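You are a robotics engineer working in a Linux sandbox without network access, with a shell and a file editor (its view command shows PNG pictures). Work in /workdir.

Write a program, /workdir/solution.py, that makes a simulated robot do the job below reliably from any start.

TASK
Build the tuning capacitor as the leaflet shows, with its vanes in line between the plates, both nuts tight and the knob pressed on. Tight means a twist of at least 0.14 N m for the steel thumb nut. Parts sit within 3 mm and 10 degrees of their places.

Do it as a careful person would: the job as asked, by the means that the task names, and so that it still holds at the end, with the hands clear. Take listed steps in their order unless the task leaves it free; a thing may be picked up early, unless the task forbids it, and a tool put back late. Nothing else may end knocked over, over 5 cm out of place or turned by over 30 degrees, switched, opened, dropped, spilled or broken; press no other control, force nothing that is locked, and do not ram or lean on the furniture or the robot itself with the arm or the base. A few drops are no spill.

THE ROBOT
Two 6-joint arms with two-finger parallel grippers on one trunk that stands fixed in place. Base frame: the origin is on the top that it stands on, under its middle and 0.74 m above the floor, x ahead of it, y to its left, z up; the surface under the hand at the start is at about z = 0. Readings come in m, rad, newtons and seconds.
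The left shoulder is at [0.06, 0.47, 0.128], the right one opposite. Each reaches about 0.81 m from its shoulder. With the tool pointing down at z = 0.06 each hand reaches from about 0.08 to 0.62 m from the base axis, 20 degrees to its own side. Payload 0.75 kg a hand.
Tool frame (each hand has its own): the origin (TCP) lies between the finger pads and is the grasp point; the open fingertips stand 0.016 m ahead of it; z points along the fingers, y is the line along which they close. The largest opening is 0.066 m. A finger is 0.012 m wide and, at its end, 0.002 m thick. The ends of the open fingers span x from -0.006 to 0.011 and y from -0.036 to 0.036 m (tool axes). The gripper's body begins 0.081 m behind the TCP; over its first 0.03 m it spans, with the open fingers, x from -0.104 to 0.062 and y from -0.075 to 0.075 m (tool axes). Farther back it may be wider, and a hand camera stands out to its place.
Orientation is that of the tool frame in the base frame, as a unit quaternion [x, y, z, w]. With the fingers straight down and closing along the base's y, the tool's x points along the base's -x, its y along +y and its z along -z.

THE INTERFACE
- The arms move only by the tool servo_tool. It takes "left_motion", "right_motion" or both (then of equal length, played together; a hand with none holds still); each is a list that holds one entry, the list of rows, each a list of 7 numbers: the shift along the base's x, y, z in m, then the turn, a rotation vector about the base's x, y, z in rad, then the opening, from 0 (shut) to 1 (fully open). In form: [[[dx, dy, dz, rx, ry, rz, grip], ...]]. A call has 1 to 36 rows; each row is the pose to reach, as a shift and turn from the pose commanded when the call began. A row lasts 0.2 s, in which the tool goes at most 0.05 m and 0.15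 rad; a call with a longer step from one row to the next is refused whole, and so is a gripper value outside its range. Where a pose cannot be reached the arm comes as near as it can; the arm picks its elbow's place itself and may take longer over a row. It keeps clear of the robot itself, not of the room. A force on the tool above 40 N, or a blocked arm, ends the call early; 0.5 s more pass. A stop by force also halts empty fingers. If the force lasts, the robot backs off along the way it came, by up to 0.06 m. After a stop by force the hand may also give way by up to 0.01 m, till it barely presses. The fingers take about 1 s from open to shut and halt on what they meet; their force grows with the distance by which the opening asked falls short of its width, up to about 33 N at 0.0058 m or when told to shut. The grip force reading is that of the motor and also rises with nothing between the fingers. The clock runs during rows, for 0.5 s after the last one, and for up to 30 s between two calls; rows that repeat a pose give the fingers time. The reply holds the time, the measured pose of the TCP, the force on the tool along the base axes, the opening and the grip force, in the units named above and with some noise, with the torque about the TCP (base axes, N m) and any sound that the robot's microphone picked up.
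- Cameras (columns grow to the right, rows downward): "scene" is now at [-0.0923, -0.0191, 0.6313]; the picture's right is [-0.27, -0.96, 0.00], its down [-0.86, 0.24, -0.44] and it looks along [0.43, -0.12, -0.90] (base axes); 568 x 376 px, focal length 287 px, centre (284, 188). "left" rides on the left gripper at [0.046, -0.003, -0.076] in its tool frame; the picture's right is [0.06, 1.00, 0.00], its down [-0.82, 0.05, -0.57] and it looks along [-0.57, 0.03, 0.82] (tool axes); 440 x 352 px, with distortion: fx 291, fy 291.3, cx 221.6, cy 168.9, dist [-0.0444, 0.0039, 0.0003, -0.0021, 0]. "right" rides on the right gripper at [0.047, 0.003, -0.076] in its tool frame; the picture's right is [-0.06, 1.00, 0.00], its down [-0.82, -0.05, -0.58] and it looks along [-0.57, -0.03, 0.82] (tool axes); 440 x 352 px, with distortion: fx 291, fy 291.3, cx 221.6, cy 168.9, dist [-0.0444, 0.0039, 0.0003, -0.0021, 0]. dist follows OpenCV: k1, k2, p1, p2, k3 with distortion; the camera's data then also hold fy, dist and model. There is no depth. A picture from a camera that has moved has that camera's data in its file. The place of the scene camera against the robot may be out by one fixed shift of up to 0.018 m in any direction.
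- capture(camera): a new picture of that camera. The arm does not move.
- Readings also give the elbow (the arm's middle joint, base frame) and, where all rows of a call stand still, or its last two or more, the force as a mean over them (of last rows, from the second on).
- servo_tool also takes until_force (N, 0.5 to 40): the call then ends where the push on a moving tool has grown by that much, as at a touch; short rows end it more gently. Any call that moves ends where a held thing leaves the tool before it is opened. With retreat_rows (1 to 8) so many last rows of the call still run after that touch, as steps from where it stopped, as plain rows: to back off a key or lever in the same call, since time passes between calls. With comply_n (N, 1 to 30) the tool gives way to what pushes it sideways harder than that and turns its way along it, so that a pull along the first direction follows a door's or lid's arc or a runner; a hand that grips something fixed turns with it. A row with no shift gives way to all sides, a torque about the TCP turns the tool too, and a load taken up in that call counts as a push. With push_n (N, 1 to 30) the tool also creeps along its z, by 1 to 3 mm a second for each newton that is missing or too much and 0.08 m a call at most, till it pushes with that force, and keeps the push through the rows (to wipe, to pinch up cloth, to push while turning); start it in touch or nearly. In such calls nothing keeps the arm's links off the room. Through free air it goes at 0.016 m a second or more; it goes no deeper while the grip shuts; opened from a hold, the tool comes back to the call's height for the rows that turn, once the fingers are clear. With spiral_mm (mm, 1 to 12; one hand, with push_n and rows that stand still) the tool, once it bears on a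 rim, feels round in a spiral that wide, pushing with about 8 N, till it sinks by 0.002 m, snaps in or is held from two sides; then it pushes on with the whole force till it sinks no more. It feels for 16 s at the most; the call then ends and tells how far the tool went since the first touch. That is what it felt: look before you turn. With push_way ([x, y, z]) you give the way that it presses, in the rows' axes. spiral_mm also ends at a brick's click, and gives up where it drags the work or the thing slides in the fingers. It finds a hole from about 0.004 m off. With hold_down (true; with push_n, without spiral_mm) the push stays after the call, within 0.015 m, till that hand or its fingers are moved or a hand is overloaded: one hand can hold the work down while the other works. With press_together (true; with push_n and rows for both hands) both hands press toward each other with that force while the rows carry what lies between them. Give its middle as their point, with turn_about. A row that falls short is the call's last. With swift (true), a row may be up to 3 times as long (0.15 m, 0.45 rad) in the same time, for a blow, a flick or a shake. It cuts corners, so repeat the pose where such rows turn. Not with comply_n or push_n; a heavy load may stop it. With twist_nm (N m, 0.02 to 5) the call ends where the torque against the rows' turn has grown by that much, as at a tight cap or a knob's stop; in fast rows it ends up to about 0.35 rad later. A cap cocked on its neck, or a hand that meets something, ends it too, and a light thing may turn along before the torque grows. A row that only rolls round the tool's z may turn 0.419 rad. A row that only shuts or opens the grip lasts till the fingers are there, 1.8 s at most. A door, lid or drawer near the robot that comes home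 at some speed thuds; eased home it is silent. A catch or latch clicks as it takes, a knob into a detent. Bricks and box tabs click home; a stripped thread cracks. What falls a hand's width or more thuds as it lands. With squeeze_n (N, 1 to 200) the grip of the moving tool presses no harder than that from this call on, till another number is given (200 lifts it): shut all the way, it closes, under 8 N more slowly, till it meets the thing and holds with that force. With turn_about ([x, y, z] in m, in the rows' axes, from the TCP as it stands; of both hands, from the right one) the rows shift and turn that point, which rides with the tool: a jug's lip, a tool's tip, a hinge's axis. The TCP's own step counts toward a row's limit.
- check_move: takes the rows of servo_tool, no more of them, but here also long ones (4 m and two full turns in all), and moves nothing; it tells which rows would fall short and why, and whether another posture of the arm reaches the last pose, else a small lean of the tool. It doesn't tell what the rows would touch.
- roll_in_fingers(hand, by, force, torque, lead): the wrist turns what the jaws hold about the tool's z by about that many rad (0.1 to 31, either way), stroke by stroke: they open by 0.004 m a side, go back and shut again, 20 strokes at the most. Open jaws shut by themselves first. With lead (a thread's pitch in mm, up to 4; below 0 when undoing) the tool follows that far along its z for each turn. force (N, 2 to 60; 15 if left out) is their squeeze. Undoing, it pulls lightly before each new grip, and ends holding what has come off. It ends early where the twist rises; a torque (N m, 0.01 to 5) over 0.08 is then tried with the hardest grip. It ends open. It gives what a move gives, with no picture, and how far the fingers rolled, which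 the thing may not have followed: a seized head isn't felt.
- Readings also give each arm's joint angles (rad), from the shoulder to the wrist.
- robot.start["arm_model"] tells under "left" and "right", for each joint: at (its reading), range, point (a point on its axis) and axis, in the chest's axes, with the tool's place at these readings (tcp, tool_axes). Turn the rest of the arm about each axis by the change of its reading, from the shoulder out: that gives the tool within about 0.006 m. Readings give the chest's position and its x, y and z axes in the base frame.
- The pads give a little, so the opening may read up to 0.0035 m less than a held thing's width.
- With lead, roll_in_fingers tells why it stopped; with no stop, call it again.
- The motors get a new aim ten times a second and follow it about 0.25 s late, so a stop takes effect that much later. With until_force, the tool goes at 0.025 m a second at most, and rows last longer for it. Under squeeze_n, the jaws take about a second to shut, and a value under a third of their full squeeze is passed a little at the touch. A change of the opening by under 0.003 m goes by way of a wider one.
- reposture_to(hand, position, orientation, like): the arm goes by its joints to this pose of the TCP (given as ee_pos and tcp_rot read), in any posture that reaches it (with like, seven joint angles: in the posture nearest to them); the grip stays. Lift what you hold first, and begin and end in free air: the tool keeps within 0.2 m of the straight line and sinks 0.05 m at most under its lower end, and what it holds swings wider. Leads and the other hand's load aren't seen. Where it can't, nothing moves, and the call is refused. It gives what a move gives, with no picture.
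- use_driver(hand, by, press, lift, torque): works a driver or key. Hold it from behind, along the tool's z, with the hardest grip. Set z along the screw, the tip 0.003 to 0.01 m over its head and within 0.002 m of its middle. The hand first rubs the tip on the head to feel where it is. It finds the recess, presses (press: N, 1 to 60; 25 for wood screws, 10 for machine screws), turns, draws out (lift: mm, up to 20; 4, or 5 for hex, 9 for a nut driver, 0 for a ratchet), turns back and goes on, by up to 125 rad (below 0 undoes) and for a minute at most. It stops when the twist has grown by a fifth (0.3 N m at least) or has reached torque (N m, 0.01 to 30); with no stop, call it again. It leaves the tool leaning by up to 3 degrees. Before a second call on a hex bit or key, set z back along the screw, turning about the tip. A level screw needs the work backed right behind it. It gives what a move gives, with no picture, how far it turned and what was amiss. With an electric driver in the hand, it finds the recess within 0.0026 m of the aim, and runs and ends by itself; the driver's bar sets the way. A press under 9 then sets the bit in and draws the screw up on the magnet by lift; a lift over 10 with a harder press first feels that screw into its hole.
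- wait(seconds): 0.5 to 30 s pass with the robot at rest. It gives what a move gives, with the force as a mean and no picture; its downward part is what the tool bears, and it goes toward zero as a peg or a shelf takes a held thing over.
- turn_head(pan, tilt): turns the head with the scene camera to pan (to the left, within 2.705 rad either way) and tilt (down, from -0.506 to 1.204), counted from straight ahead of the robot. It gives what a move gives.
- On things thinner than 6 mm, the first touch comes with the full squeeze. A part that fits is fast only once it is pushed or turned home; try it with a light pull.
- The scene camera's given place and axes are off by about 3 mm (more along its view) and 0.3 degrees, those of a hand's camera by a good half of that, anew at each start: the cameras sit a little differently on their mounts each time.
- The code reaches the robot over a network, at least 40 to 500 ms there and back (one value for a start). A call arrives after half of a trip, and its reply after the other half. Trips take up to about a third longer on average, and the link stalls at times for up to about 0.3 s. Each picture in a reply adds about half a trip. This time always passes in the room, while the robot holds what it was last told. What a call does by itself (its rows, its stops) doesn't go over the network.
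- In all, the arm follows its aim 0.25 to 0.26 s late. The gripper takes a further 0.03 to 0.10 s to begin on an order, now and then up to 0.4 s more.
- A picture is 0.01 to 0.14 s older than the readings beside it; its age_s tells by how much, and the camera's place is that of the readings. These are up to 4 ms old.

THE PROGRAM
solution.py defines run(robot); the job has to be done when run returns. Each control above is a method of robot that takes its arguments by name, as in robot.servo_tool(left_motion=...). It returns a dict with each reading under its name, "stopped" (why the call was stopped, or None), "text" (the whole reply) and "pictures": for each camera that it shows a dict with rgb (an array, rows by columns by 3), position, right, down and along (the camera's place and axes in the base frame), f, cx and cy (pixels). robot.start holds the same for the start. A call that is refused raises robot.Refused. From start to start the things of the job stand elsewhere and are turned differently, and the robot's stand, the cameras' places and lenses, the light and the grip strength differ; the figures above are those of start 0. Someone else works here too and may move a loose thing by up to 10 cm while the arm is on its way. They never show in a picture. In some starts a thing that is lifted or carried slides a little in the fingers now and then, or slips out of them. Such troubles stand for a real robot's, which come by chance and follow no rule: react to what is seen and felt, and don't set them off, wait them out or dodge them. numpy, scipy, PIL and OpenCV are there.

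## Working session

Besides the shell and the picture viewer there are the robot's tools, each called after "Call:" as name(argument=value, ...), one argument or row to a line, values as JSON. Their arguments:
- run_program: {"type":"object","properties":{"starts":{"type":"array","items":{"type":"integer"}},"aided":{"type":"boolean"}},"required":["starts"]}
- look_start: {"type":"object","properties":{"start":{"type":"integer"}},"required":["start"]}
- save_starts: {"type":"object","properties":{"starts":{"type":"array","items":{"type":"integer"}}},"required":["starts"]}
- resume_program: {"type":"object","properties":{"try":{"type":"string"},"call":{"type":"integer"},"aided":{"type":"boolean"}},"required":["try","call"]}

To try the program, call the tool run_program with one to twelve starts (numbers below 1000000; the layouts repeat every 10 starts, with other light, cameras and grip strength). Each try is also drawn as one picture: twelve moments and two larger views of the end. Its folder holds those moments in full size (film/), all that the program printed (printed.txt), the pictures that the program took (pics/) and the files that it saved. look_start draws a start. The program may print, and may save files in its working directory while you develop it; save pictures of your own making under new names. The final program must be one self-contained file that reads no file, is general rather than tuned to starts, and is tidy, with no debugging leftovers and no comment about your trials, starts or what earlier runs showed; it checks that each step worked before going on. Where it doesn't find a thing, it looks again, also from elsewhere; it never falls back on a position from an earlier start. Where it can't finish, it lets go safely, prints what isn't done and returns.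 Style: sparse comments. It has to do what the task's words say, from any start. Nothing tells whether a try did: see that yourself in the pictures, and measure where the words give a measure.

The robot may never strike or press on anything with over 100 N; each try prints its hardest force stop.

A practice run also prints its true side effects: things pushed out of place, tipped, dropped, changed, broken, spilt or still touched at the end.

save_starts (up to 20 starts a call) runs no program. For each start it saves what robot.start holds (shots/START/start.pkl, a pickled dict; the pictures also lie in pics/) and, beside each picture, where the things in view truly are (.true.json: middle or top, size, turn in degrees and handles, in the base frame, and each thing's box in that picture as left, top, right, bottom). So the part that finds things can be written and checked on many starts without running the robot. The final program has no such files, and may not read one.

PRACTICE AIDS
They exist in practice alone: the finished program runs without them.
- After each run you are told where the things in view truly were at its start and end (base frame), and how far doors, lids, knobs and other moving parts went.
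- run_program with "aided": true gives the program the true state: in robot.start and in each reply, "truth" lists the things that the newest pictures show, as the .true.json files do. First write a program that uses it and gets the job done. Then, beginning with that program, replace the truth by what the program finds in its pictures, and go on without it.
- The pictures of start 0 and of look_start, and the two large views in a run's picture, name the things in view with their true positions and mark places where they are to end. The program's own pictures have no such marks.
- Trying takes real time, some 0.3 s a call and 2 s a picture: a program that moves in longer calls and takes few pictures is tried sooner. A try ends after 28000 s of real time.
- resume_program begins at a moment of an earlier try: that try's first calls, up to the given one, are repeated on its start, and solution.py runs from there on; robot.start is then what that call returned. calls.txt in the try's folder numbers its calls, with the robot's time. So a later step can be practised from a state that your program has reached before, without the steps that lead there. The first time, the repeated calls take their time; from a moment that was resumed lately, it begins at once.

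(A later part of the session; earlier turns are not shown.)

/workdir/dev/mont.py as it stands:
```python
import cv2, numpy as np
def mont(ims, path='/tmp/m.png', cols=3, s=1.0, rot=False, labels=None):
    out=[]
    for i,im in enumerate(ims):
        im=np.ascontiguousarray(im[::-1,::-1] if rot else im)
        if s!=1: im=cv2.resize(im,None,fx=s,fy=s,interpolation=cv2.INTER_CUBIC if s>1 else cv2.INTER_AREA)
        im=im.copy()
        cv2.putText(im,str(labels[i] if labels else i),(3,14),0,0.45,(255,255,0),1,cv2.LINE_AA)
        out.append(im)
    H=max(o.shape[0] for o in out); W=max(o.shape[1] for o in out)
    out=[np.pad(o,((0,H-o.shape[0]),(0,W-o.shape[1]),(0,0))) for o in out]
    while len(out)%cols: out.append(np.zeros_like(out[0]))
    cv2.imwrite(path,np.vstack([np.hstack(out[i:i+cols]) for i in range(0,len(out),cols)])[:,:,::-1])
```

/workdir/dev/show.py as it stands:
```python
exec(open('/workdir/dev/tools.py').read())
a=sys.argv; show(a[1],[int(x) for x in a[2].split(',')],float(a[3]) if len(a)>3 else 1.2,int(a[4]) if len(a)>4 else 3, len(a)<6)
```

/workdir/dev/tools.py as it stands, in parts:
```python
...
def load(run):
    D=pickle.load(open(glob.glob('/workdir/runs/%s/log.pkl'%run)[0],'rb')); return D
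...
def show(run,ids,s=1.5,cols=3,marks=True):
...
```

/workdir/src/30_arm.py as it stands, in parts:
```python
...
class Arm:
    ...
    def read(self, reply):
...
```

Call:
run_program(
  starts=[0,1,2,3,5,6,9],
)

```text
start 0: the program ran to its end; ended at 497 s after 343 calls; force stops 0; side effects: none; picture: runs/009_start0/film.png
truly, at the start (base frame, m): square shaft middle [0.329, -0.192, 0.068], turned -90.0 degrees; fixed plate middle [0.099, 0.144, 0.02], turned -90.0 degrees; brass sleeve middle [0.373, -0.145, 0.016], turned 88.0 degrees; brass sleeve middle [0.197, -0.206, 0.016], turned 6.0 degrees; fixed plate middle [0.179, 0.144, 0.02], turned -90.0 degrees; brass sleeve middle [0.238, 0.047, 0.016], turned -110.0 degrees; brass sleeve middle [0.04, -0.229, 0.007], turned -177.0 degrees; fixed plate middle [0.259, 0.144, 0.02], turned -90.0 degrees; brass sleeve middle [0.291, 0.027, 0.016], turned 149.0 degrees; brass sleeve middle [0.131, -0.217, 0.016], turned -119.0 degrees; fixed plate middle [0.339, 0.144, 0.02], turned -90.0 degrees; brass sleeve middle [0.23, -0.394, 0.007], turned -46.0 degrees; brass sleeve middle [-0.002, -0.282, 0.007], turned -113.0 degrees; copper vane middle [0.109, -0.302, 0.017], turned -90.0 degrees; copper vane middle [0.197, -0.302, 0.017], turned -90.0 degrees; copper vane middle [0.285, -0.302, 0.017], turned -90.0 degrees
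truly, at the end (base frame, m): square shaft middle [0.175, -0.064, 0.074], turned 180.0 degrees; fixed plate middle [0.208, -0.065, 0.04], turned -90.0 degrees; brass sleeve middle [0.373, -0.145, 0.016], turned 88.0 degrees; brass sleeve middle [0.197, -0.206, 0.016], turned 6.0 degrees; fixed plate middle [0.208, -0.065, 0.056], turned -90.0 degrees; brass sleeve middle [0.04, -0.229, 0.007], turned -177.0 degrees; fixed plate middle [0.259, 0.144, 0.02], turned -90.0 degrees; brass sleeve middle [0.291, 0.027, 0.016], turned 149.0 degrees; brass sleeve middle [0.202, -0.12, 0.048], turned 122.0 degrees; fixed plate middle [0.339, 0.144, 0.02], turned -90.0 degrees; brass sleeve middle [0.23, -0.394, 0.007], turned -46.0 degrees; brass sleeve middle [-0.002, -0.282, 0.007], turned -113.0 degrees; copper vane middle [0.192, -0.064, 0.054], turned -90.0 degrees; copper vane middle [0.197, -0.302, 0.017], turned -90.0 degrees; copper vane middle [0.285, -0.302, 0.017], turned -90.0 degrees; white end plate middle [0.322, -0.064, 0.022], turned -90.0 degrees
32 482s]   held v88 0.76 w41.7 at [-32.99  -6.51  17.47] by [-0.   -0.04 -0.03  0.41  0.91 -0.15] in foot [11.2   0.27 72.84]
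[333 484s]    move z 84.5 miss [-0.28  0.14  1.79  2.18  0.61  1.64] F [ 0.5 -1.7  5.3]
[334 484s]   held v89 0.79 w41.7 at [-32.95  -6.56  17.45] by [ 0.04 -0.05 -0.03  0.76  0.23 -0.35] in foot [10.82  0.21 60.5 ]
[335 486s]    move z 73.0 miss [ 0.31 -0.13  2.31  5.09  2.03  2.58] F [-0.8  1.4  6.2]
[336 486s]   held v90 0.66 w41.7 at [-32.94  -6.58  17.41] by [ 0.01 -0.02 -0.04 -0.05 -0.15  0.52] in foot [11.49 -0.   49.29]
[337 488s]    move z 69.7 miss [ 0.1   0.02  0.53  2.34  0.8  -1.82] F [  6.  -17.1   0.2]
[338 488s]   held v91 0.67 w41.7 at [-32.94  -6.58  17.39] by [ 0.   -0.01 -0.03 -0.75  1.42  0.63] in foot [11.01 -0.41 46.34]
[339 490s]    jaws 48.9 force 0.1
[343 496s]   cal v92 True 0.86 n217 cost 1.0 top moved [-0.11  0.   -0.01]
[343 496s]   INSPECT v92 0.99 n106 [-0.43 -0.25  1.19  3.78  3.52 -4.3 ]
real 781.0076003074646 cpu 65.229541684

start 1: the program ran to its end; ended at 323 s after 176 calls; force stops 0; side effects: var gap30 is still touched; picture: runs/009_start1/film.png
truly, at the start (base frame, m): square shaft middle [0.329, -0.192, 0.068], turned -90.0 degrees; fixed plate middle [0.099, 0.144, 0.02], turned -90.0 degrees; brass sleeve middle [0.305, -0.232, 0.016], turned -112.0 degrees; brass sleeve middle [0.244, -0.384, 0.007], turned 177.0 degrees; fixed plate middle [0.179, 0.144, 0.02], turned -90.0 degrees; brass sleeve middle [0.039, -0.293, 0.007], turned 155.0 degrees; brass sleeve middle [0.103, -0.233, 0.016], turned 119.0 degrees; fixed plate middle [0.259, 0.144, 0.02], turned -90.0 degrees; brass sleeve middle [0.121, -0.196, 0.016], turned -170.0 degrees; brass sleeve middle [0.07, -0.19, 0.016], turned -59.0 degrees; fixed plate middle [0.339, 0.144, 0.02], turned -90.0 degrees; brass sleeve middle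 [0.394, -0.326, 0.006], turned -83.0 degrees; brass sleeve middle [0.36, -0.163, 0.016], turned 39.0 degrees; copper vane middle [0.109, -0.302, 0.017], turned -90.0 degrees; copper vane middle [0.197, -0.302, 0.017], turned -90.0 degrees; copper vane middle [0.285, -0.302, 0.017], turned -90.0 degrees
truly, at the end (base frame, m): square shaft middle [0.329, -0.192, 0.068], turned -90.0 degrees; fixed plate middle [0.1, 0.144, 0.02], turned -90.0 degrees; brass sleeve middle [0.305, -0.232, 0.016], turned -112.0 degrees; brass sleeve middle [0.244, -0.384, 0.007], turned 177.0 degrees; fixed plate middle [0.18, 0.144, 0.02], turned -90.0 degrees; brass sleeve middle [0.039, -0.293, 0.007], turned 155.0 degrees; brass sleeve middle [0.103, -0.233, 0.016], turned 119.0 degrees; fixed plate middle [0.26, 0.144, 0.02], turned -90.0 degrees; brass sleeve middle [0.121, -0.196, 0.016], turned -170.0 degrees; brass sleeve middle [0.07, -0.19, 0.016], turned -59.0 degrees; fixed plate middle [0.34, 0.144, 0.02], turned -90.0 degrees; brass sleeve middle [0.206, -0.119, 0.131], turned -90.0 degrees; brass sleeve middle [0.36, -0.163, 0.016], turned 39.0 degrees; copper vane middle [0.109, -0.302, 0.017], turned -90.0 degrees; copper vane middle [0.197, -0.302, 0.017], turned -90.0 degrees; copper vane middle [0.285, -0.302, 0.017], turned -90.0 degrees
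n=1 miss 0.22 dz 0.3
[175 322s]    move z 144.2 miss [ 0.66  0.55  8.14 11.5  -5.66  0.81] F [ 1.   3.3 22.6]
[176 322s]   held v43 0.41 w12.0 at [ 2.72 -0.53 19.94] by [-0.02 -0.13  0.01 -0.53 -0.64  0.  ] in foot [ 14.07 -55.87 114.98]
Traceback (most recent call last):
  File "solution.py", line 1608, in run
    try: go(robot)
         ~~^^^^^^^
  File "solution.py", line 1656, in go
    step(h, Seat(SLEEVE, POSTS[1], 28, [115])); break
    ~~~~^^^^^^^^^^^^^^^^^^^^^^^^^^^^^^^^^^^^^^
  File "solution.py", line 1612, in step
    DEV['tag'] = seat.kind.name; say('STEP', seat.kind.name); h.install(seat)
                                                              ~~~~~~~~~^^^^^^
  File "solution.py", line 1488, in install
    self.lower(arm, seat, place, end)
    ~~~~~~~~~~^^^^^^^^^^^^^^^^^^^^^^^
  File "solution.py", line 1459, in lower
    raise Trouble(f'the {seat.kind.name} does not go down')
<run_path>.Trouble: the sleeve does not go down
real 504.56178998947144 cpu 47.556503721

start 2: the program ran to its end; ended at 439 s after 324 calls; force stops 0; side effects: none; picture: runs/009_start2/film.png
truly, at the start (base frame, m): square shaft middle [0.329, -0.192, 0.068], turned -90.0 degrees; fixed plate middle [0.099, 0.144, 0.02], turned -90.0 degrees; fixed plate middle [0.179, 0.144, 0.02], turned -90.0 degrees; fixed plate middle [0.259, 0.144, 0.02], turned -90.0 degrees; fixed plate middle [0.339, 0.144, 0.02], turned -90.0 degrees; brass sleeve middle [0.351, -0.331, 0.016], turned 120.0 degrees; copper vane middle [0.109, -0.302, 0.017], turned -90.0 degrees; copper vane middle [0.197, -0.302, 0.017], turned -90.0 degrees; copper vane middle [0.285, -0.302, 0.017], turned -90.0 degrees; white end plate middle [0.322, -0.064, 0.022],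 turned -90.0 degrees; steel thumb nut middle [0.095, 0.006, 0.016], turned -90.0 degrees; steel thumb nut middle [0.09, -0.042, 0.016], turned -60.0 degrees; tuning knob middle [0.095, -0.119, 0.021], turned -90.0 degrees; green t-shirt middle [0.329, -0.518, 0.042], its own corners (two of the hem, then the upper outer ends) [[0.293, -0.397, 0.002], [0.195, -0.551, 0.011], [0.266, -0.576, 0.011], [0.343, -0.464, 0.001]], the middle of its top edge [0.277, -0.623, 0.008], 12% lying open; orange t-shirt middle [0.278, 0.398, 0.051], its own corners (two of the hem, then the upper outer ends) [[0.279, 0.484, 0.001], [0.25, 0.446, 0.002], [0.187, 0.32, 0.001], [0.207, 0.464, 0.001]], the middle of its top edge [0.241, 0.344, 0.077], 11% lying open; folded blue t-shirt middle [0.582, 0.387, 0.029], turned -89.0 degrees
truly, at the end (base frame, m): square shaft middle [0.175, -0.064, 0.074], turned -179.0 degrees; fixed plate middle [0.209, -0.064, 0.04], turned -90.0 degrees; brass sleeve middle [0.045, -0.208, 0.007], turned -85.0 degrees; brass sleeve middle [0.025, -0.252, 0.007], turned 171.0 degrees; fixed plate middle [0.209, -0.063, 0.056], turned -90.0 degrees; brass sleeve middle [-0.018, -0.205, 0.007], turned -175.0 degrees; brass sleeve middle [0.045, -0.287, 0.007], turned 61.0 degrees; fixed plate middle [0.259, 0.144, 0.02], turned -90.0 degrees; brass sleeve middle [0.087, -0.167, 0.016], turned -137.0 degrees; fixed plate middle [0.339, 0.144, 0.02], turned -90.0 degrees; brass sleeve middle [-0.037, -0.294, 0.007], turned 71.0 degrees; brass sleeve middle [0.202, -0.12, 0.048], turned -70.0 degrees; copper vane middle [0.192, -0.064, 0.054], turned -89.0 degrees; copper vane middle [0.197, -0.302, 0.017], turned -90.0 degrees; copper vane middle [0.285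, -0.302, 0.017], turned -90.0 degrees; white end plate middle [0.322, -0.064, 0.022], turned -90.0 degrees
.2]
[313 427s]   held v84 0.76 w41.8 at [-34.5   -7.92  16.92] by [ 0.03 -0.05 -0.07 -0.38 -0.19  0.56] in foot [10.44  1.03 70.98]
[314 429s]    move z 83.4 miss [-0.61  1.3   0.68  3.89  1.04 -1.1 ] F [ 0.3 -4.   5.4]
[315 429s]   held v85 0.79 w41.8 at [-34.53  -7.94  16.86] by [-0.03 -0.02 -0.05  0.4   0.74 -0.02] in foot [10.09  0.99 59.86]
[316 431s]    move z 71.5 miss [0.35 1.24 0.92 4.07 1.21 1.41] F [ 0.9 -3.1  5. ]
[317 431s]   held v86 0.62 w41.8 at [-34.59  -7.98  16.83] by [-0.06 -0.04 -0.04  1.26  1.94  2.06] in foot [11.16  0.86 47.32]
[318 432s]    move z 68.5 miss [ 0.34  1.13 -0.52  4.3   3.53  0.45] F [  5.3 -18.    0.6]
[319 432s]   held v87 0.52 w41.8 at [-34.63  -7.99  16.75] by [-0.04 -0.01 -0.07 -0.31  0.3   0.52] in foot [10.94  0.89 45.15]
[320 434s]    jaws 48.8 force 0.0
[324 438s]   cal v88 True 0.89 n217 cost 0.8 top moved [ 0.05  0.04 -0.1 ]
[324 438s]   INSPECT v88 1.00 n106 [ 0.42  0.73  0.53  0.9  -0.36 -0.55]
real 682.0124213695526 cpu 62.849330545

start 3: the program ran to its end; ended at 331 s after 77 calls; force stops 0; side effects: none; picture: runs/009_start3/film.png
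truly, at the start (base frame, m): square shaft middle [0.329, -0.192, 0.068], turned -90.0 degrees; fixed plate middle [0.099, 0.144, 0.02], turned -90.0 degrees; brass sleeve middle [0.171, 0.042, 0.016], turned -89.0 degrees; brass sleeve middle [0.237, -0.384, 0.007], turned -133.0 degrees; fixed plate middle [0.179, 0.144, 0.02], turned -90.0 degrees; brass sleeve middle [-0.031, 0.1, 0.007], turned -94.0 degrees; brass sleeve middle [0.372, -0.155, 0.016], turned 138.0 degrees; fixed plate middle [0.259, 0.144, 0.02], turned -90.0 degrees; brass sleeve middle [0.325, -0.221, 0.016], turned -3.0 degrees; brass sleeve middle [0.108, -0.211, 0.016], turned -135.0 degrees; fixed plate middle [0.339, 0.144, 0.02], turned -90.0 degrees; brass sleeve middle [0.016, -0.182, 0.007], turned -66.0 degrees; brass sleeve middle [0.378, -0.249, 0.016], turned 103.0 degrees; copper vane middle [0.109, -0.302, 0.017], turned -90.0 degrees; copper vane middle [0.197, -0.302, 0.017], turned -90.0 degrees; copper vane middle [0.285, -0.302, 0.017], turned -90.0 degrees
truly, at the end (base frame, m): square shaft middle [0.329, -0.192, 0.068], turned -90.0 degrees; fixed plate middle [0.1, 0.144, 0.02], turned -90.0 degrees; brass sleeve middle [0.171, 0.042, 0.016], turned -89.0 degrees; brass sleeve middle [0.237, -0.384, 0.007], turned -133.0 degrees; fixed plate middle [0.18, 0.144, 0.02], turned -90.0 degrees; brass sleeve middle [-0.031, 0.1, 0.007], turned -94.0 degrees; fixed plate middle [0.26, 0.144, 0.02], turned -90.0 degrees; brass sleeve middle [0.325, -0.221, 0.016], turned -3.0 degrees; brass sleeve middle [0.108, -0.211, 0.016], turned -135.0 degrees; fixed plate middle [0.34, 0.144, 0.02], turned -90.0 degrees; brass sleeve middle [0.016, -0.182, 0.007], turned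 -66.0 degrees; brass sleeve middle [0.378, -0.249, 0.016], turned 103.0 degrees; copper vane middle [0.109, -0.302, 0.017], turned -90.0 degrees; copper vane middle [0.197, -0.302, 0.017], turned -90.0 degrees; copper vane middle [0.285, -0.302, 0.017], turned -90.0 degrees; white end plate middle [0.322, -0.064, 0.022], turned -90.0 degrees
nt call last):
  File "solution.py", line 1608, in run
    try: go(robot)
         ~~^^^^^^^
  File "solution.py", line 1633, in go
    arm.held = None; h.let_go(arm, .04); h.inspect(arm, seat, place)
                     ~~~~~~~~^^^^^^^^^^
  File "solution.py", line 1317, in let_go
    self.go(arm, self.lifted(arm, arm.tool()))
    ~~~~~~~^^^^^^^^^^^^^^^^^^^^^^^^^^^^^^^^^^^
  File "solution.py", line 927, in go
    arrived = arm.move(*goals, **options)
  File "solution.py", line 628, in move
    return self.follow(self.route(goals, speed), **options)
                       ~~~~~~~~~~^^^^^^^^^^^^^^
  File "solution.py", line 624, in route
    path += self.line(goal, speed, path[-1] if path else None)
            ~~~~~~~~~^^^^^^^^^^^^^^^^^^^^^^^^^^^^^^^^^^^^^^^^^
  File "solution.py", line 610, in line
    raise Trouble(f'the {self.side} arm cannot reach {goal[:3, 3].round(3)}')
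<run_path>.Trouble: the right arm cannot reach [ 0.21 -0.12  0.17]
real 468.48043870925903 cpu 38.783994554

start 5: the program ran to its end; ended at 197 s after 128 calls; force stops 0; side effects: none; picture: runs/009_start5/film.png
truly, at the start (base frame, m): square shaft middle [0.329, -0.192, 0.068], turned -90.0 degrees; fixed plate middle [0.099, 0.144, 0.02], turned -90.0 degrees; fixed plate middle [0.179, 0.144, 0.02], turned -90.0 degrees; brass sleeve middle [0.388, -0.327, 0.007], turned 171.0 degrees; fixed plate middle [0.259, 0.144, 0.02], turned -90.0 degrees; fixed plate middle [0.339, 0.144, 0.02], turned -90.0 degrees; copper vane middle [0.109, -0.302, 0.017], turned -90.0 degrees; copper vane middle [0.197, -0.302, 0.017], turned -90.0 degrees; copper vane middle [0.285, -0.302, 0.017], turned -90.0 degrees; white end plate middle [0.322, -0.064, 0.022], turned -90.0 degrees; steel thumb nut middle [0.095, 0.006, 0.016], turned -90.0 degrees; steel thumb nut middle [0.095, -0.054, 0.016], turned -90.0 degrees; tuning knob middle [0.103, -0.127, 0.021], turned 84.0 degrees; green t-shirt middle [0.329, -0.518, 0.042], its own corners (two of the hem, then the upper outer ends) [[0.293, -0.397, 0.002], [0.195, -0.551, 0.011], [0.266, -0.576, 0.011], [0.343, -0.464, 0.001]], the middle of its top edge [0.277, -0.623, 0.008], 12% lying open; orange t-shirt middle [0.278, 0.398, 0.051], its own corners (two of the hem, then the upper outer ends) [[0.279, 0.484, 0.001], [0.25, 0.446, 0.002], [0.187, 0.32, 0.001], [0.207, 0.464, 0.001]], the middle of its top edge [0.241, 0.344, 0.077], 11% lying open; folded blue t-shirt middle [0.582, 0.387, 0.029], turned -89.0 degrees
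truly, at the end (base frame, m): square shaft middle [0.329, -0.192, 0.068], turned -90.0 degrees; fixed plate middle [0.099, 0.144, 0.02], turned -90.0 degrees; brass sleeve middle [-0.003, -0.091, 0.007], turned -124.0 degrees; brass sleeve middle [-0.002, -0.295, 0.007], turned 46.0 degrees; fixed plate middle [0.179, 0.144, 0.02], turned -90.0 degrees; brass sleeve middle [0.388, -0.327, 0.007], turned 171.0 degrees; fixed plate middle [0.259, 0.144, 0.02], turned -90.0 degrees; brass sleeve middle [0.202, -0.119, 0.046], turned -69.0 degrees; brass sleeve middle [0.294, -0.218, 0.016], turned 42.0 degrees; fixed plate middle [0.339, 0.144, 0.02], turned -90.0 degrees; brass sleeve middle [0.302, -0.154, 0.016], turned -25.0 degrees; brass sleeve middle [0.137, -0.182, 0.016], turned 133.0 degrees; copper vane middle [0.109, -0.302, 0.017], turned -90.0 degrees; copper vane middle [0.197, -0.302, 0.017], turned -90.0 degrees; copper vane middle [0.285, -0.302, 0.017], turned -90.0 degrees; white end plate middle [0.322, -0.064, 0.022], turned -90.0 degrees
-0.01 -0.04  0.36  0.68  0.14] in foot [ 12.06 -56.2   76.36]
[117 185s]   cal v32 True 0.74 n149 cost 11.5 top moved [0.72 0.52 0.74]
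[118 187s]    move z 84.7 miss [ 0.66 -0.63  1.   -1.8  -3.67 -4.05] F [2.7 1.8 6.4]
[119 187s]   held v33 0.73 w12.4 at [-0.02 -0.34 16.71] by [ 0.09  0.22  0.04  1.05 -2.76  0.4 ] in foot [ 11.67 -56.66  59.63]
[120 189s]    move z 65.2 miss [ 0.78 -0.62  1.5   1.12 -4.21 -4.71] F [1.8 2.6 7.3]
[121 189s]   held v34 0.78 w12.4 at [-0.02 -0.36 16.71] by [-0.   -0.02 -0.    0.21 -1.71  0.08] in foot [ 11.71 -56.82  40.33]
[122 191s]    move z 56.0 miss [ 0.85 -0.84  1.86  2.79 -5.57  3.42] F [ 1.9 -0.6  7.5]
[123 191s]   held v35 0.73 w12.4 at [ 0.01 -0.1  16.72] by [ 0.03  0.26  0.01  1.2  -1.21  0.47] in foot [ 11.94 -56.57  30.99]
[124 192s]    jaws 20.2 force 0.1
[128 197s]   cal v36 True 0.87 n314 cost 3.4 top moved [-0.15 -0.15 -0.19]
[128 197s]   INSPECT v36 1.00 n57 [ 0.11  0.08  0.46 -9.29 10.55 -0.  ]
real 286.85695219039917 cpu 41.848200084

start 6: the program ran to its end; ended at 205 s after 136 calls; force stops 1, the hardest at 40 N; side effects: none; picture: runs/009_start6/film.png
truly, at the start (base frame, m): square shaft middle [0.329, -0.192, 0.068], turned -90.0 degrees; fixed plate middle [0.099, 0.144, 0.02], turned -90.0 degrees; brass sleeve middle [0.362, -0.167, 0.016], turned -97.0 degrees; brass sleeve middle [0.155, -0.195, 0.016], turned 67.0 degrees; fixed plate middle [0.179, 0.144, 0.02], turned -90.0 degrees; brass sleeve middle [0.4, -0.238, 0.007], turned -94.0 degrees; brass sleeve middle [0.277, -0.216, 0.016], turned 79.0 degrees; fixed plate middle [0.259, 0.144, 0.02], turned -90.0 degrees; brass sleeve middle [0.376, -0.321, 0.016], turned 87.0 degrees; brass sleeve middle [0.339, -0.315, 0.016], turned -54.0 degrees; fixed plate middle [0.339, 0.144, 0.02], turned -90.0 degrees; brass sleeve middle [0.094, 0.044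, 0.016], turned -151.0 degrees; brass sleeve middle [0.047, -0.142, 0.007], turned 101.0 degrees; copper vane middle [0.109, -0.302, 0.017], turned -90.0 degrees; copper vane middle [0.197, -0.302, 0.017], turned -90.0 degrees; copper vane middle [0.285, -0.302, 0.017], turned -90.0 degrees
truly, at the end (base frame, m): square shaft middle [0.174, -0.064, 0.074], turned 176.0 degrees; fixed plate middle [0.099, 0.144, 0.02], turned -90.0 degrees; brass sleeve middle [0.362, -0.167, 0.016], turned -97.0 degrees; brass sleeve middle [0.155, -0.195, 0.016], turned 67.0 degrees; fixed plate middle [0.179, 0.144, 0.02], turned -90.0 degrees; brass sleeve middle [0.4, -0.238, 0.007], turned -94.0 degrees; brass sleeve middle [0.277, -0.216, 0.016], turned 79.0 degrees; fixed plate middle [0.259, 0.144, 0.02], turned -90.0 degrees; brass sleeve middle [0.376, -0.321, 0.016], turned 87.0 degrees; brass sleeve middle [0.339, -0.315, 0.016], turned -54.0 degrees; fixed plate middle [0.339, 0.144, 0.02], turned -90.0 degrees; brass sleeve middle [0.094, 0.044, 0.016], turned -151.0 degrees; brass sleeve middle [0.047, -0.142, 0.007], turned 101.0 degrees; copper vane middle [0.109, -0.302, 0.017], turned -90.0 degrees; copper vane middle [0.197, -0.302, 0.017], turned -90.0 degrees; copper vane middle [0.285, -0.302, 0.017], turned -90.0 degrees
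  0.02] in foot [-16.12   2.45 105.35]
[125 193s]    move z 136.4 miss [ 0.94  1.74  1.58 15.44 -4.96 -2.38] F [ -3.6 -12.3  -5.5]
[126 193s]   held v38 0.71 w32.6 at [ 1.9   0.2  20.73] by [ 0.32 -0.15 -0.03  0.67 -2.54 -0.04] in foot [-16.34   2.19 106.99]
[127 194s]    move z 138.0 miss [ 0.69  1.45 -0.87 10.7  -6.37 -2.5 ] F [-2.5 -8.  -6.6]
[128 194s]   held v39 0.71 w32.5 at [ 2.    0.11 20.65] by [ 0.11 -0.1  -0.09  1.02 -1.31 -0.01] in foot [-16.36   1.65 108.79]
[129 196s]    move z 141.6 miss [ 0.89  1.55 -1.18  8.36 -5.   -4.34] F [-1.6 -6.6 -8.3]
[130 196s]   held v40 0.71 w32.5 at [ 2.07  0.06 20.57] by [ 0.07 -0.05 -0.07  1.21 -0.28  0.01] in foot [-16.46   1.7  112.18]
[131 198s]    move z 136.3 miss [ 0.27  1.22  1.59 10.09 -6.67 -1.5 ] F [-0.2  2.7  5.4]
[132 200s]    jaws 46.5 force 0.1
[136 204s]   cal v41 True 0.88 n375 cost 3.3 top moved [0.11 0.18 0.12]
[136 204s]   INSPECT v41 0.94 n80 [ 0.24 -0.04 -0.85 -3.78 -2.98 -0.  ]
real 362.662291765213 cpu 41.719331978

start 9: the program ran to its end; ended at 462 s after 278 calls; force stops 0; side effects: var gap31 is still touched; picture: runs/009_start9/film.png
truly, at the start (base frame, m): square shaft middle [0.329, -0.192, 0.068], turned -90.0 degrees; fixed plate middle [0.099, 0.144, 0.02], turned -90.0 degrees; fixed plate middle [0.179, 0.144, 0.02], turned -90.0 degrees; brass sleeve middle [0.371, -0.263, 0.016], turned 45.0 degrees; brass sleeve middle [0.303, -0.234, 0.016], turned -127.0 degrees; fixed plate middle [0.259, 0.144, 0.02], turned -90.0 degrees; fixed plate middle [0.339, 0.144, 0.02], turned -90.0 degrees; brass sleeve middle [0.367, -0.313, 0.016], turned -113.0 degrees; copper vane middle [0.109, -0.302, 0.017], turned -90.0 degrees; copper vane middle [0.197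, -0.302, 0.017], turned -90.0 degrees; copper vane middle [0.285, -0.302, 0.017], turned -90.0 degrees; white end plate middle [0.322, -0.064, 0.022], turned -90.0 degrees; steel thumb nut middle [0.095, 0.006, 0.016], turned -90.0 degrees; steel thumb nut middle [0.095, -0.054, 0.016], turned -90.0 degrees; tuning knob middle [0.095, -0.119, 0.021], turned -90.0 degrees; orange t-shirt middle [0.278, 0.398, 0.051], its own corners (two of the hem, then the upper outer ends) [[0.279, 0.484, 0.001], [0.25, 0.446, 0.002], [0.187, 0.32, 0.001], [0.207, 0.464, 0.001]], the middle of its top edge [0.241, 0.344, 0.077], 11% lying open
truly, at the end (base frame, m): square shaft middle [0.175, -0.064, 0.074], turned -168.0 degrees; fixed plate middle [0.208, -0.064, 0.04], turned -90.0 degrees; brass sleeve middle [0.232, -0.201, 0.016], turned 24.0 degrees; brass sleeve middle [0.042, -0.137, 0.007], turned -159.0 degrees; fixed plate middle [0.179, 0.144, 0.02], turned -90.0 degrees; brass sleeve middle [0.371, -0.263, 0.016], turned 45.0 degrees; brass sleeve middle [0.303, -0.234, 0.016], turned -127.0 degrees; fixed plate middle [0.259, 0.144, 0.02], turned -90.0 degrees; brass sleeve middle [-0.028, -0.111, 0.007], turned -7.0 degrees; fixed plate middle [0.339, 0.144, 0.02], turned -90.0 degrees; brass sleeve middle [0.044, -0.18, 0.007], turned 82.0 degrees; brass sleeve middle [0.368, -0.313, 0.158], turned -112.0 degrees; copper vane middle [0.192, -0.061, 0.054], turned -78.0 degrees; copper vane middle [0.197, -0.302, 0.017], turned -90.0 degrees; copper vane middle [0.285, -0.302, 0.017], turned -90.0 degrees; white end plate middle [0.322, -0.064, 0.022], turned -90.0 degrees
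.name); h.install(seat)
                                                              ~~~~~~~~~^^^^^^
  File "solution.py", line 1487, in install
    place, end = self.hover(arm, seat)
                 ~~~~~~~~~~^^^^^^^^^^^
  File "solution.py", line 1530, in <lambda>
    setattr(cls, name, lambda self, *a, **k: g(f, self, *a, **k))
                                             ~^^^^^^^^^^^^^^^^^^
  File "solution.py", line 1597, in _
    r = f(self, arm, seat); say('  hover', arm.side, 'end %.1f' % (r[1] * 1e3), 'yaw', round(yaw_of(arm.tool() @ DOWN) / DEG), 'q', arm.q); return r
  File "solution.py", line 1433, in hover
    self.sight_posts(arm, self.lifted(arm, self.holding_at(arm, way_in()[0], top + 0.022)))
    ~~~~~~~~~~~~~~~~^^^^^^^^^^^^^^^^^^^^^^^^^^^^^^^^^^^^^^^^^^^^^^^^^^^^^^^^^^^^^^^^^^^^^^^
  File "solution.py", line 1423, in sight_posts
    raise Trouble('the foot is not where it was')
<run_path>.Trouble: the foot is not where it was
real 752.4269506931305 cpu 56.00940138
```

```bash
cd /workdir && p(){ grep -v '^$' runs/$1/printed.txt | cut -c1-${4:-170} | sed -n "$2,$3p"; }; echo NUT; p 009_start3 22 75 420; echo KNOB; grep -v '^$' runs/009_start6/printed.txt | tail -42 | head -30 | cut -c1-300
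```

```text
NUT
[30 73s] check every row is in reach
[33 103s]   approach v14 right [ 99.81 -54.16   8.78] ('nut', np.float32(0.86), array([ 99.71, -53.28,   8.55]), 0)
[37 107s]   refine v15 0.79 n63 [100.21 -53.97   7.52] by [ 0.49 -0.7  -1.03  0.36 -0.53 -0.  ]
[39 109s]   refine v16 0.73 n63 [100.16 -53.66   7.61] by [-0.04  0.31  0.09 -0.04 -0.74  0.  ]
[40 111s]    settle n=0 miss 0.98 dz -0.4
[41 113s]    settle n=0 miss 0.43 dz 1.1
[42 114s]    jaws 21.2 force 32.9
[43 114s]   held v17 0.73 w21.2 at [-0.1  -0.15 21.07] by [-0.29 -0.15 -0.11 -0.52 -2.85 -0.01] in foot [-95.43   9.92  -1.13]
[54 122s]   held v18 0.69 w21.2 at [-1.32 -0.08 21.9 ] by [ -1.22   0.07   0.83  -2.96 -11.71  -0.17] in foot [ 11.37 -55.21 143.38]
[54 122s]   cal v18 True 0.86 n291 cost 3.3 top moved [-0.09 -0.56 -0.01]
[56 124s]   held v19 0.75 w21.2 at [-1.28 -0.1  21.92] by [ 0.04 -0.02  0.03  0.09  0.5   0.  ] in foot [ 12.04 -55.53 126.68]
[56 124s]   cal v19 True 0.89 n258 cost 0.3 top moved [-0.05 -0.08  0.03]
[56 124s]   hover right end 99.5 yaw 0 q [ 1.2   0.09  1.69 -0.04  1.35  1.19]
[62 133s]    settle n=6 miss 0.31 dz -0.5
[63 134s]    move z 143.4 miss [ 0.2  -0.63  0.47  0.06 -1.97  2.69] F [-1.7 -4.2  3.5]
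[64 134s]   held v20 0.72 w21.2 at [-1.3  -0.08 21.94] by [-0.02  0.02  0.01  0.    0.52  0.  ] in foot [ 11.1  -56.78 112.42]
[65 136s]    move z 138.6 miss [ 0.46 -0.08 -0.33 -4.29  0.38  2.6 ] F [ 0.7 -1.6  3.7]
[66 136s]   held v21 0.71 w21.2 at [-1.27 -0.11 21.96] by [ 0.03 -0.03  0.02 -0.03  0.35  0.  ] in foot [ 11.43 -55.98 107.35]
[67 138s]    move z 136.8 miss [ 0.56  0.18  1.91 -3.87 -1.98  0.41] F [3.2 5.  3.4]
[68 138s]   held v22 0.73 w21.2 at [-1.28 -0.09 21.97] by [-0.01  0.01  0.01  0.02  0.5   0.  ] in foot [ 11.58 -55.96 106.07]
[69 165s] !! roll_in_fingers the arm has no room for the strokes []
[69 165s] roll_in_fingers ['fingers rolled: 1.292', 'strokes: 4', 'stopped: the arm has no room for the strokes']
[69 165s] rolled [ 10.98 -53.13 126.2 ] yaw -1.7215539172425445 w 0.0196 [-0.1, -0.8, -0.2] [0.09, -0.12, 0.05]
[70 165s] nut at [ 10.54 -55.82 104.42] 0.6140054 v23
[71 236s] roll_in_fingers ['fingers rolled: 0.733', 'strokes: 3']
[71 236s] rolled [ 14.95 -55.03 110.47] yaw -1.7034768809431937 w 0.0658 [0.0, 0.7, 3.8] [-0.07, 0.12, 0.01]
[72 236s] nut at [ 10.88 -55.93 105.06] 0.51792264 v24
[73 305s] !! roll_in_fingers the arm has no room for the strokes []
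[73 305s] roll_in_fingers ['fingers rolled: 3.526', 'strokes: 5', 'stopped: the arm has no room for the strokes']
[73 305s] rolled [ 11.12 -55.86 114.06] yaw -1.0553982006447136 w 0.0176 [-0.1, -1.2, 0.7] [0.02, -0.12, 0.02]
[74 305s] nut at [ 11.22 -56.3  103.98] 0.55769414 v25
[75 328s] !! roll_in_fingers the arm has no room for the strokes []
[75 328s] roll_in_fingers ['fingers rolled: 0.052', 'strokes: 3', 'stopped: the arm has no room for the strokes']
[75 328s] rolled [ 11.64 -55.45 114.48] yaw -1.8896030058074702 w 0.0181 [-3.5, -5.1, 0.3] [0.17, -0.32, 0.07]
[76 328s] nut at [ 10.94 -56.11 104.05] 0.6332765 v26
[77 330s]    jaws 40.0 force 0.1
Traceback (most recent call last):
  File "solution.py", line 1608, in run
    try: go(robot)
         ~~^^^^^^^
  File "solution.py", line 1633, in go
    arm.held = None; h.let_go(arm, .04); h.inspect(arm, seat, place)
                     ~~~~~~~~^^^^^^^^^^
  File "solution.py", line 1317, in let_go
    self.go(arm, self.lifted(arm, arm.tool()))
    ~~~~~~~^^^^^^^^^^^^^^^^^^^^^^^^^^^^^^^^^^^
  File "solution.py", line 927, in go
    arrived = arm.move(*goals, **options)
  File "solution.py", line 628, in move
    return self.follow(self.route(goals, speed), **options)
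                       ~~~~~~~~~~^^^^^^^^^^^^^^
  File "solution.py", line 624, in route
    path += self.line(goal, speed, path[-1] if path else None)
            ~~~~~~~~~^^^^^^^^^^^^^^^^^^^^^^^^^^^^^^^^^^^^^^^^^
KNOB
[89 158s]    settle n=0 miss 0.35 dz 0.6
[90 160s]    jaws 33.4 force 32.9
[91 160s]   held v26 0.67 w33.4 at [ 1.71 -0.03 21.21] by [-0.28 -0.03 -0.13  2.93  0.   -0.  ] in foot [-96.63 -54.52  -0.22]
[102 167s]   held v27 0.85 w33.2 at [ 1.55 -0.   21.15] by [-0.16  0.03 -0.06 -0.32 -2.46 -0.02] in foot [ 10.84  11.13 148.49]
[102 167s]   cal v27 True 0.90 n294 cost 25.1 top moved [ 0.77 -0.52  0.01]
[104 170s]   held v28 0.87 w33.2 at [ 1.5  -0.02 21.12] by [-0.05 -0.02 -0.03  0.38 -2.04 -0.02] in foot [-16.46   0.86 133.51]
[104 170s]   cal v28 True 0.91 n249 cost 1.2 top moved [0.12 0.   0.11]
[104 170s]   hover right end 109.5 yaw 0 q [1.28 0.22 1.48 0.03 1.43 1.27]
[106 173s]    settle n=2 miss 0.27 dz -0.1
[107 175s]    move z 152.1 miss [-0.08  0.3   2.2   4.32 -4.09 -0.61] F [0.5 3.4 6.2]
[108 175s]   held v29 0.85 w33.2 at [ 1.53 -0.03 21.08] by [ 0.02 -0.01 -0.04  0.26 -0.66 -0.  ] in foot [-17.12   0.35 122.04]
[109 177s]    move z 146.3 miss [-0.44 -0.42  1.43  4.58 -3.14 -1.65] F [1.1 3.  5.4]
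[110 177s]   held v30 0.82 w33.2 at [ 1.51 -0.01 21.07] by [-0.02  0.01 -0.01 -0.36 -0.86 -0.01] in foot [-17.39  -0.21 116.57]
[111 179s]    move z 140.9 miss [-0.68  0.15  1.05  3.25  1.78 -0.35] F [-1.9 -3.2  1.8]
[112 179s]   held v31 0.85 w33.2 at [ 1.52 -0.02 21.04] by [ 0.01 -0.   -0.03  0.34 -0.22  0.  ] in foot [-18.02   0.2  111.4 ]
[113 181s]    move z 137.5 miss [ 0.41 -0.02  2.63  7.32  0.3  -0.26] F [-0.6  0.3  5.9]
[114 181s]   held v32 0.84 w33.2 at [ 1.53 -0.02 21.02] by [ 0.01 -0.01 -0.02 -0.1   0.6   0.  ] in foot [-16.78   0.13 107.47]
[115 183s] !! servo_tool None ['heard: snap']
[115 183s]    move z 136.0 miss [ 0.63  0.77  6.17 13.74 -1.02 -0.35] F [ 2.1  5.9 16. ]
[116 183s]   held v33 0.82 w32.9 at [ 1.5   0.   20.98] by [-0.03  0.02 -0.03  1.07 -0.77 -0.  ] in foot [-16.38   1.29 106.1 ]
[117 184s]    move z 135.9 miss [ 0.56  1.34 11.17 22.61 -5.01  0.19] F [ 3.   9.4 22.5]
[118 184s]   held v34 0.77 w32.8 at [ 1.58  0.13 20.94] by [ 0.08  0.13 -0.04  1.88 -2.07 -0.01] in foot [-16.51   1.96 105.91]
[119 187s]    move z 135.4 miss [  0.26   1.35  15.67  31.99 -10.45   2.16] F [ 1.8  6.5 27.8]
[120 187s]   held v35 0.77 w32.8 at [ 1.59  0.23 20.87] by [ 0.01  0.1  -0.06  3.03 -1.49  0.01] in foot [-16.5    2.23 105.78]
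[121 189s] servo_tool ["right joints allow a turn about the tool's z of: [1.745, -4.189]"]
[121 189s] pushed [-0.5, -0.8, 21.4]
[122 189s]   held v36 0.78 w32.8 at [ 1.6   0.21 20.81] by [ 0.02 -0.02 -0.06  2.26 -1.1   0.01] in foot [-16.57   2.3  105.77]
[123 191s] !! servo_tool stopped in row 4 (right hand): the force on the tool passed its limit at 40 N (the readings are from after the stop); the commanded pose is now the measured one []
[123 191s] servo_tool ["right joints allow a turn about the tool's z of: [1.745, -4.189]", 'stops so far: 1, the hardest at 40 N', 'stopped in row 4 (right hand): the force on the tool passed its limit at 40 N (the readings are from after the stop); the commanded pose is now the measured one']
[123 191s] pushed [-1.5, -9.7, -2.6]
```

```bash
cd /workdir && tail -12 runs/009_start3/calls.txt | cut -c1-250; ls runs/009_start3/film; python3 - <<'EOF'
exec(open('/workdir/dev/tools.py').read())
D=load('009_start3')
for r in D['raw'][-7:]:
    x=r['r']; print(r['call'],r['name'],x['right_ee_pos'],x['right_joint angles'],x['right_grip_width'],x['right_gripper_force'],[k for k in x if not k.startswith(('left','right'))])
show(D,[22,23,24,25,26],1.0,3)
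EOF
```

```text
66 137.0 s capture
67 138.6 s servo_tool
68 138.8 s capture
69 165.4 s roll_in_fingers
70 165.6 s capture
71 236.8 s roll_in_fingers
72 237.0 s capture
73 305.7 s roll_in_fingers
74 305.9 s capture
75 328.7 s roll_in_fingers
76 328.9 s capture
77 330.4 s servo_tool
00_0s.png
01_8s.png
02_30s.png
03_43s.png
04_59s.png
05_74s.png
06_98s.png
07_110s.png
08_125s.png
09_165s.png
10_306s.png
11_331s.png
65 servo_tool [0.2049, -0.1187, 0.1381] [1.201, 0.11, 0.0, 1.738, -0.042, 1.297, 1.19] 0.0212 33.6 ['stopped', 't', 'chest position', 'chest axes', 'head pan, tilt']
67 servo_tool [0.2052, -0.1185, 0.1365] [1.203, 0.112, 0.0, 1.742, -0.044, 1.29, 1.194] 0.0212 32.9 ['stopped', 't', 'chest position', 'chest axes', 'head pan, tilt']
69 roll_in_fingers [0.2047, -0.1167, 0.1348] [1.206, 0.112, 0.0, 1.747, -0.047, 1.274, 2.911] 0.0196 12.5 ['stopped', 't', 'chest position', 'chest axes', 'head pan, tilt', 'fingers rolled', 'strokes']
71 roll_in_fingers [0.2087, -0.1186, 0.1189] [1.19, 0.131, 0.0, 1.777, -0.037, 1.232, 2.873] 0.0658 0.0 ['stopped', 't', 'chest position', 'chest axes', 'head pan, tilt', 'fingers rolled', 'strokes']
73 roll_in_fingers [0.2053, -0.1192, 0.1225] [1.196, 0.131, 0.0, 1.765, -0.035, 1.26, 2.231] 0.0176 32.7 ['stopped', 't', 'chest position', 'chest axes', 'head pan, tilt', 'fingers rolled', 'strokes']
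75 roll_in_fingers [0.2052, -0.119, 0.1227] [1.19, 0.131, 0.0, 1.763, -0.023, 1.262, 3.056] 0.0181 12.6 ['stopped', 't', 'chest position', 'chest axes', 'head pan, tilt', 'fingers rolled', 'strokes']
77 servo_tool [0.208, -0.1201, 0.1229] [1.182, 0.131, 0.0, 1.763, -0.019, 1.262, 3.056] 0.04 0.1 ['stopped', 't', 'chest position', 'chest axes', 'head pan, tilt']
```

View /tmp/m.png

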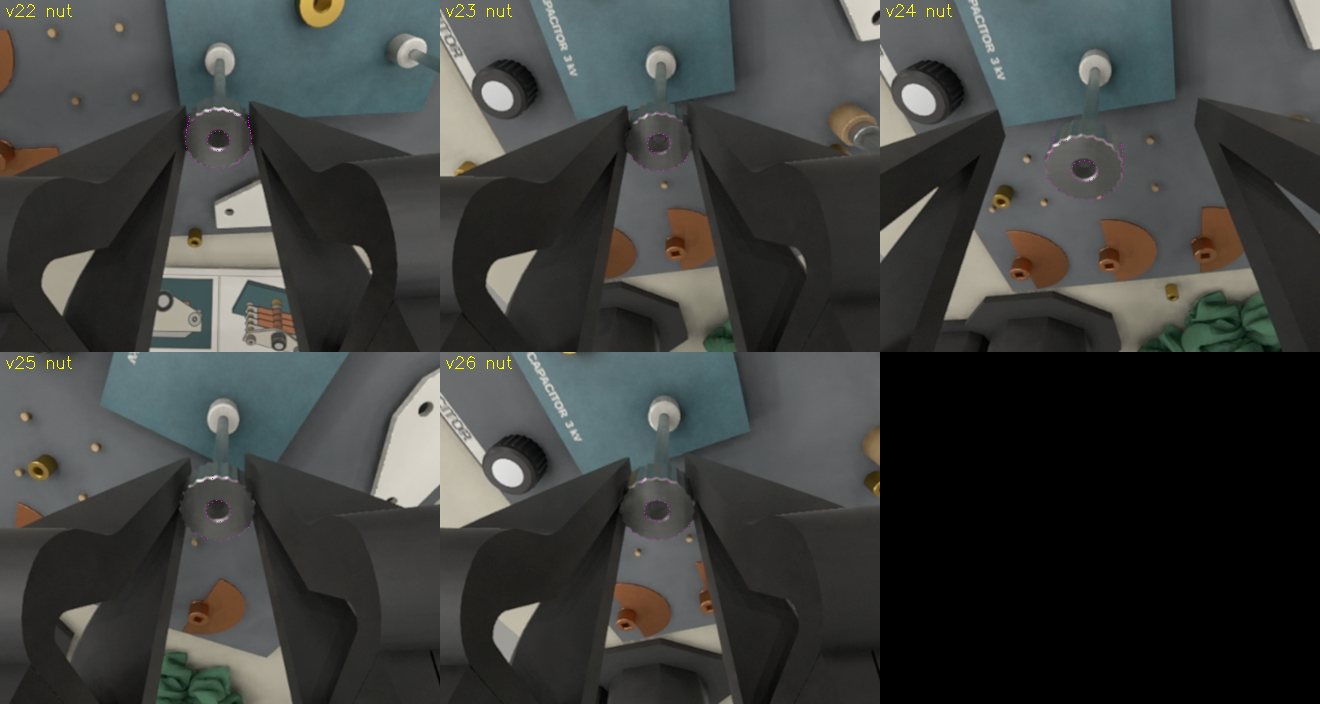

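```bash
cd /workdir && grep -v '^$' runs/009_start1/printed.txt | grep -v -E "settle|check|cal v.*True" | sed -n '/STEP/,$p' | head -48 | cut -c1-165; python3 dev/show.py 009_start1 17,18,19,20,21,23 1.0 3
```

```text
[33 111s] STEP sleeve
[37 121s]   approach v15 right [ 396.81 -327.93   -0.39] ('lying sleeve', np.float32(0.89), array([ 396.  , -328.16,   -0.74]), 7)
[41 126s]   refine v16 0.91 n56 [ 396.77 -328.52   -1.52] by [ 0.72 -0.45 -0.79  0.12 -0.33 -2.96]
[43 128s]   refine v17 0.89 n56 [ 396.87 -328.12   -1.77] by [ 0.14  0.39 -0.24 -0.13 -1.26 -0.13]
[47 135s]    jaws 11.7 force 33.1
[48 135s]   held v18 0.79 w11.7 at [ 0.95 -0.16 25.75] by [ 0.   -0.16  0.07 -0.09  1.26 -7.88] in foot [ 200.29 -263.57  -10.87]
[49 138s]   RELAY right lying sleeve lean 0
[57 154s]    move z 33.8 miss [-0.48 -0.64 -0.81  1.29 -0.24 -0.94] F [2.4 1.9 5.5]
[58 156s]    jaws 23.0 force 0.1
[59 158s]   relayed to [ 342.77 -269.99    9.  ]
[63 162s]   approach v19 right [ 342.77 -269.99    9.  ] ('sleeve', np.float32(0.75), array([ 342.42, -271.66,    8.88]), 0)
[67 167s]   refine v20 0.47 n71 [ 342.88 -271.5     9.5 ] by [ 0.46  0.16  0.62 -0.44 -0.18 -0.  ]
[69 170s]   refine v21 0.60 n71 [ 342.93 -271.29    9.5 ] by [ 0.05  0.21 -0.    0.83  0.11  0.  ]
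[72 176s]    jaws 11.9 force 33.2
[73 176s]   held v22 0.45 w11.9 at [ 2.85  0.28 19.93] by [ 0.46  0.28  0.01  0.3  -1.08  0.  ] in foot [ 145.81 -207.14    0.47]
[84 191s]   held v23 0.44 w11.9 at [ 2.87  0.26 19.93] by [ 0.01 -0.01 -0.   -0.4  -0.13  0.  ] in foot [ 11.46 -58.82 141.97]
[86 194s]   held v24 0.39 w11.9 at [ 2.82  0.23 19.93] by [-0.04 -0.03  0.   -0.56 -0.52  0.  ] in foot [  9.79 -53.8  127.09]
[86 194s]   hover right end 29.5 yaw 0 q [ 1.19  0.11  1.68 -0.04  1.37  1.18]
[94 208s]    move z 144.3 miss [ 0.21  0.11  8.22 11.22 -1.35 -0.19] F [ 1.6  0.2 22.3]
[95 208s]   held v25 0.37 w11.9 at [ 2.83  0.24 19.93] by [ 0.01  0.01  0.01 -0.35 -0.67  0.  ] in foot [ 11.52 -55.46 115.48]
[96 210s]    move z 145.7 miss [-0.19 -0.37 -1.4   1.35  0.03 -1.08] F [ -5.2 -12.7  -4. ]
[97 210s]   held v26 0.38 w11.9 at [ 2.81  0.11 19.93] by [-0.02 -0.13  0.   -0.67 -0.11 -0.  ] in foot [ 11.19 -56.68 116.63]
[105 224s]    move z 144.5 miss [ 0.52  1.52  8.38 13.   -4.99  0.19] F [ 1.9  3.4 23.1]
[106 224s]   held v27 0.40 w11.9 at [ 2.81  0.07 19.94] by [ 0.   -0.04  0.   -0.41 -0.3   0.  ] in foot [ 11.76 -54.33 115.41]
[107 226s]    move z 145.6 miss [ 0.24  0.88 -1.5  -0.34  0.65  0.22] F [ -4.4 -13.   -4.4]
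[108 226s]   held v28 0.40 w11.9 at [ 2.81  0.02 19.94] by [-0.01 -0.05  0.   -0.4  -0.24  0.  ] in foot [ 11.54 -55.08 116.65]
[116 240s]    move z 144.4 miss [ 0.51  0.36  8.28  9.54 -3.77  2.51] F [ 2.7  2.1 22.2]
[117 240s]   held v29 0.36 w11.9 at [ 2.82 -0.04 19.94] by [ 0.01 -0.06  0.   -0.49 -0.33  0.  ] in foot [ 10.8  -55.68 115.21]
[118 242s]    move z 147.1 miss [-0.31  0.11 -0.04 -1.82  1.09 -0.38] F [ -5.8 -12.3  -5.3]
[119 242s]   held v30 0.40 w11.9 at [ 2.8  -0.16 19.94] by [-0.02 -0.12 -0.   -0.66 -0.51  0.  ] in foot [ 10.51 -55.95 118.12]
[125 252s]    move z 144.3 miss [ 0.1   0.65  8.18 11.93 -5.09  0.81] F [ 1.4  3.  20.7]
[126 252s]   held v31 0.35 w11.9 at [ 2.8  -0.19 19.94] by [ 0.01 -0.03  0.   -0.22 -0.38  0.  ] in foot [ 12.41 -54.62 115.24]
[127 254s]    move z 147.1 miss [-0.07  0.01  0.06 -0.33 -0.35  2.36] F [ -4.  -11.9  -4.8]
[128 254s]   held v32 0.43 w11.9 at [ 2.81 -0.3  19.94] by [ 0.01 -0.11  0.   -0.47 -0.34  0.  ] in foot [ 11.01 -56.27 118.21]
[136 268s]    move z 144.4 miss [ 0.28  1.06  8.35 19.2  -9.01  0.51] F [ 2.7  6.  21.7]
[137 268s]   held v33 0.38 w11.9 at [ 2.77 -0.21 19.94] by [-0.03  0.09 -0.    0.2  -0.44  0.  ] in foot [ 11.97 -55.23 115.34]
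[138 270s]    move z 146.5 miss [-0.52 -0.75 -0.54  1.79 -1.96  0.59] F [ -3.8 -13.4  -4.3]
[139 270s]   held v34 0.39 w11.9 at [ 2.76 -0.25 19.94] by [-0.01 -0.04  0.   -0.17 -0.56  0.  ] in foot [ 10.85 -56.61 117.94]
[144 279s]    move z 144.4 miss [ 0.32  0.94  8.33 10.61 -6.41  1.37] F [ 2.4  3.8 22.4]
[145 279s]   held v35 0.34 w11.9 at [ 2.85 -0.36 19.95] by [ 0.08 -0.11  0.01 -0.61 -0.36 -0.  ] in foot [ 10.89 -54.16 115.07]
[146 281s]    move z 145.4 miss [ 0.08 -0.18 -1.64  0.07  5.36  1.45] F [ -5.4 -10.7  -4.4]
[147 281s]   held v36 0.39 w11.9 at [ 2.82 -0.31 19.95] by [-0.03  0.05 -0.    0.16 -0.14  0.  ] in foot [ 11.51 -55.87 116.43]
[150 287s]    move z 144.4 miss [-0.49 -0.32  8.34 10.02 -6.77  0.09] F [ 1.   3.3 22. ]
[151 287s]   held v37 0.42 w11.9 at [ 2.79 -0.24 19.94] by [-0.02  0.07 -0.01  0.23 -0.19  0.  ] in foot [ 10.3  -57.73 115.16]
[152 289s]    move z 145.7 miss [-0.44 -0.78 -1.35 -1.45 -2.07  0.21] F [ -4.8 -11.   -5.1]
[153 289s]   held v38 0.41 w11.9 at [ 2.76 -0.24 19.94] by [-0.03  0.   -0.   -0.04 -0.32  0.  ] in foot [ 10.82 -56.83 116.71]
[159 300s]    move z 144.1 miss [ 0.36  0.42  8.02 12.14 -4.93 -0.14] F [ 1.1  0.9 21.9]
[160 300s]   held v39 0.37 w11.9 at [ 2.72 -0.21 19.93] by [-0.04  0.03 -0.   -0.23 -0.5   0.  ] in foot [ 12.14 -53.16 115.1 ]
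```

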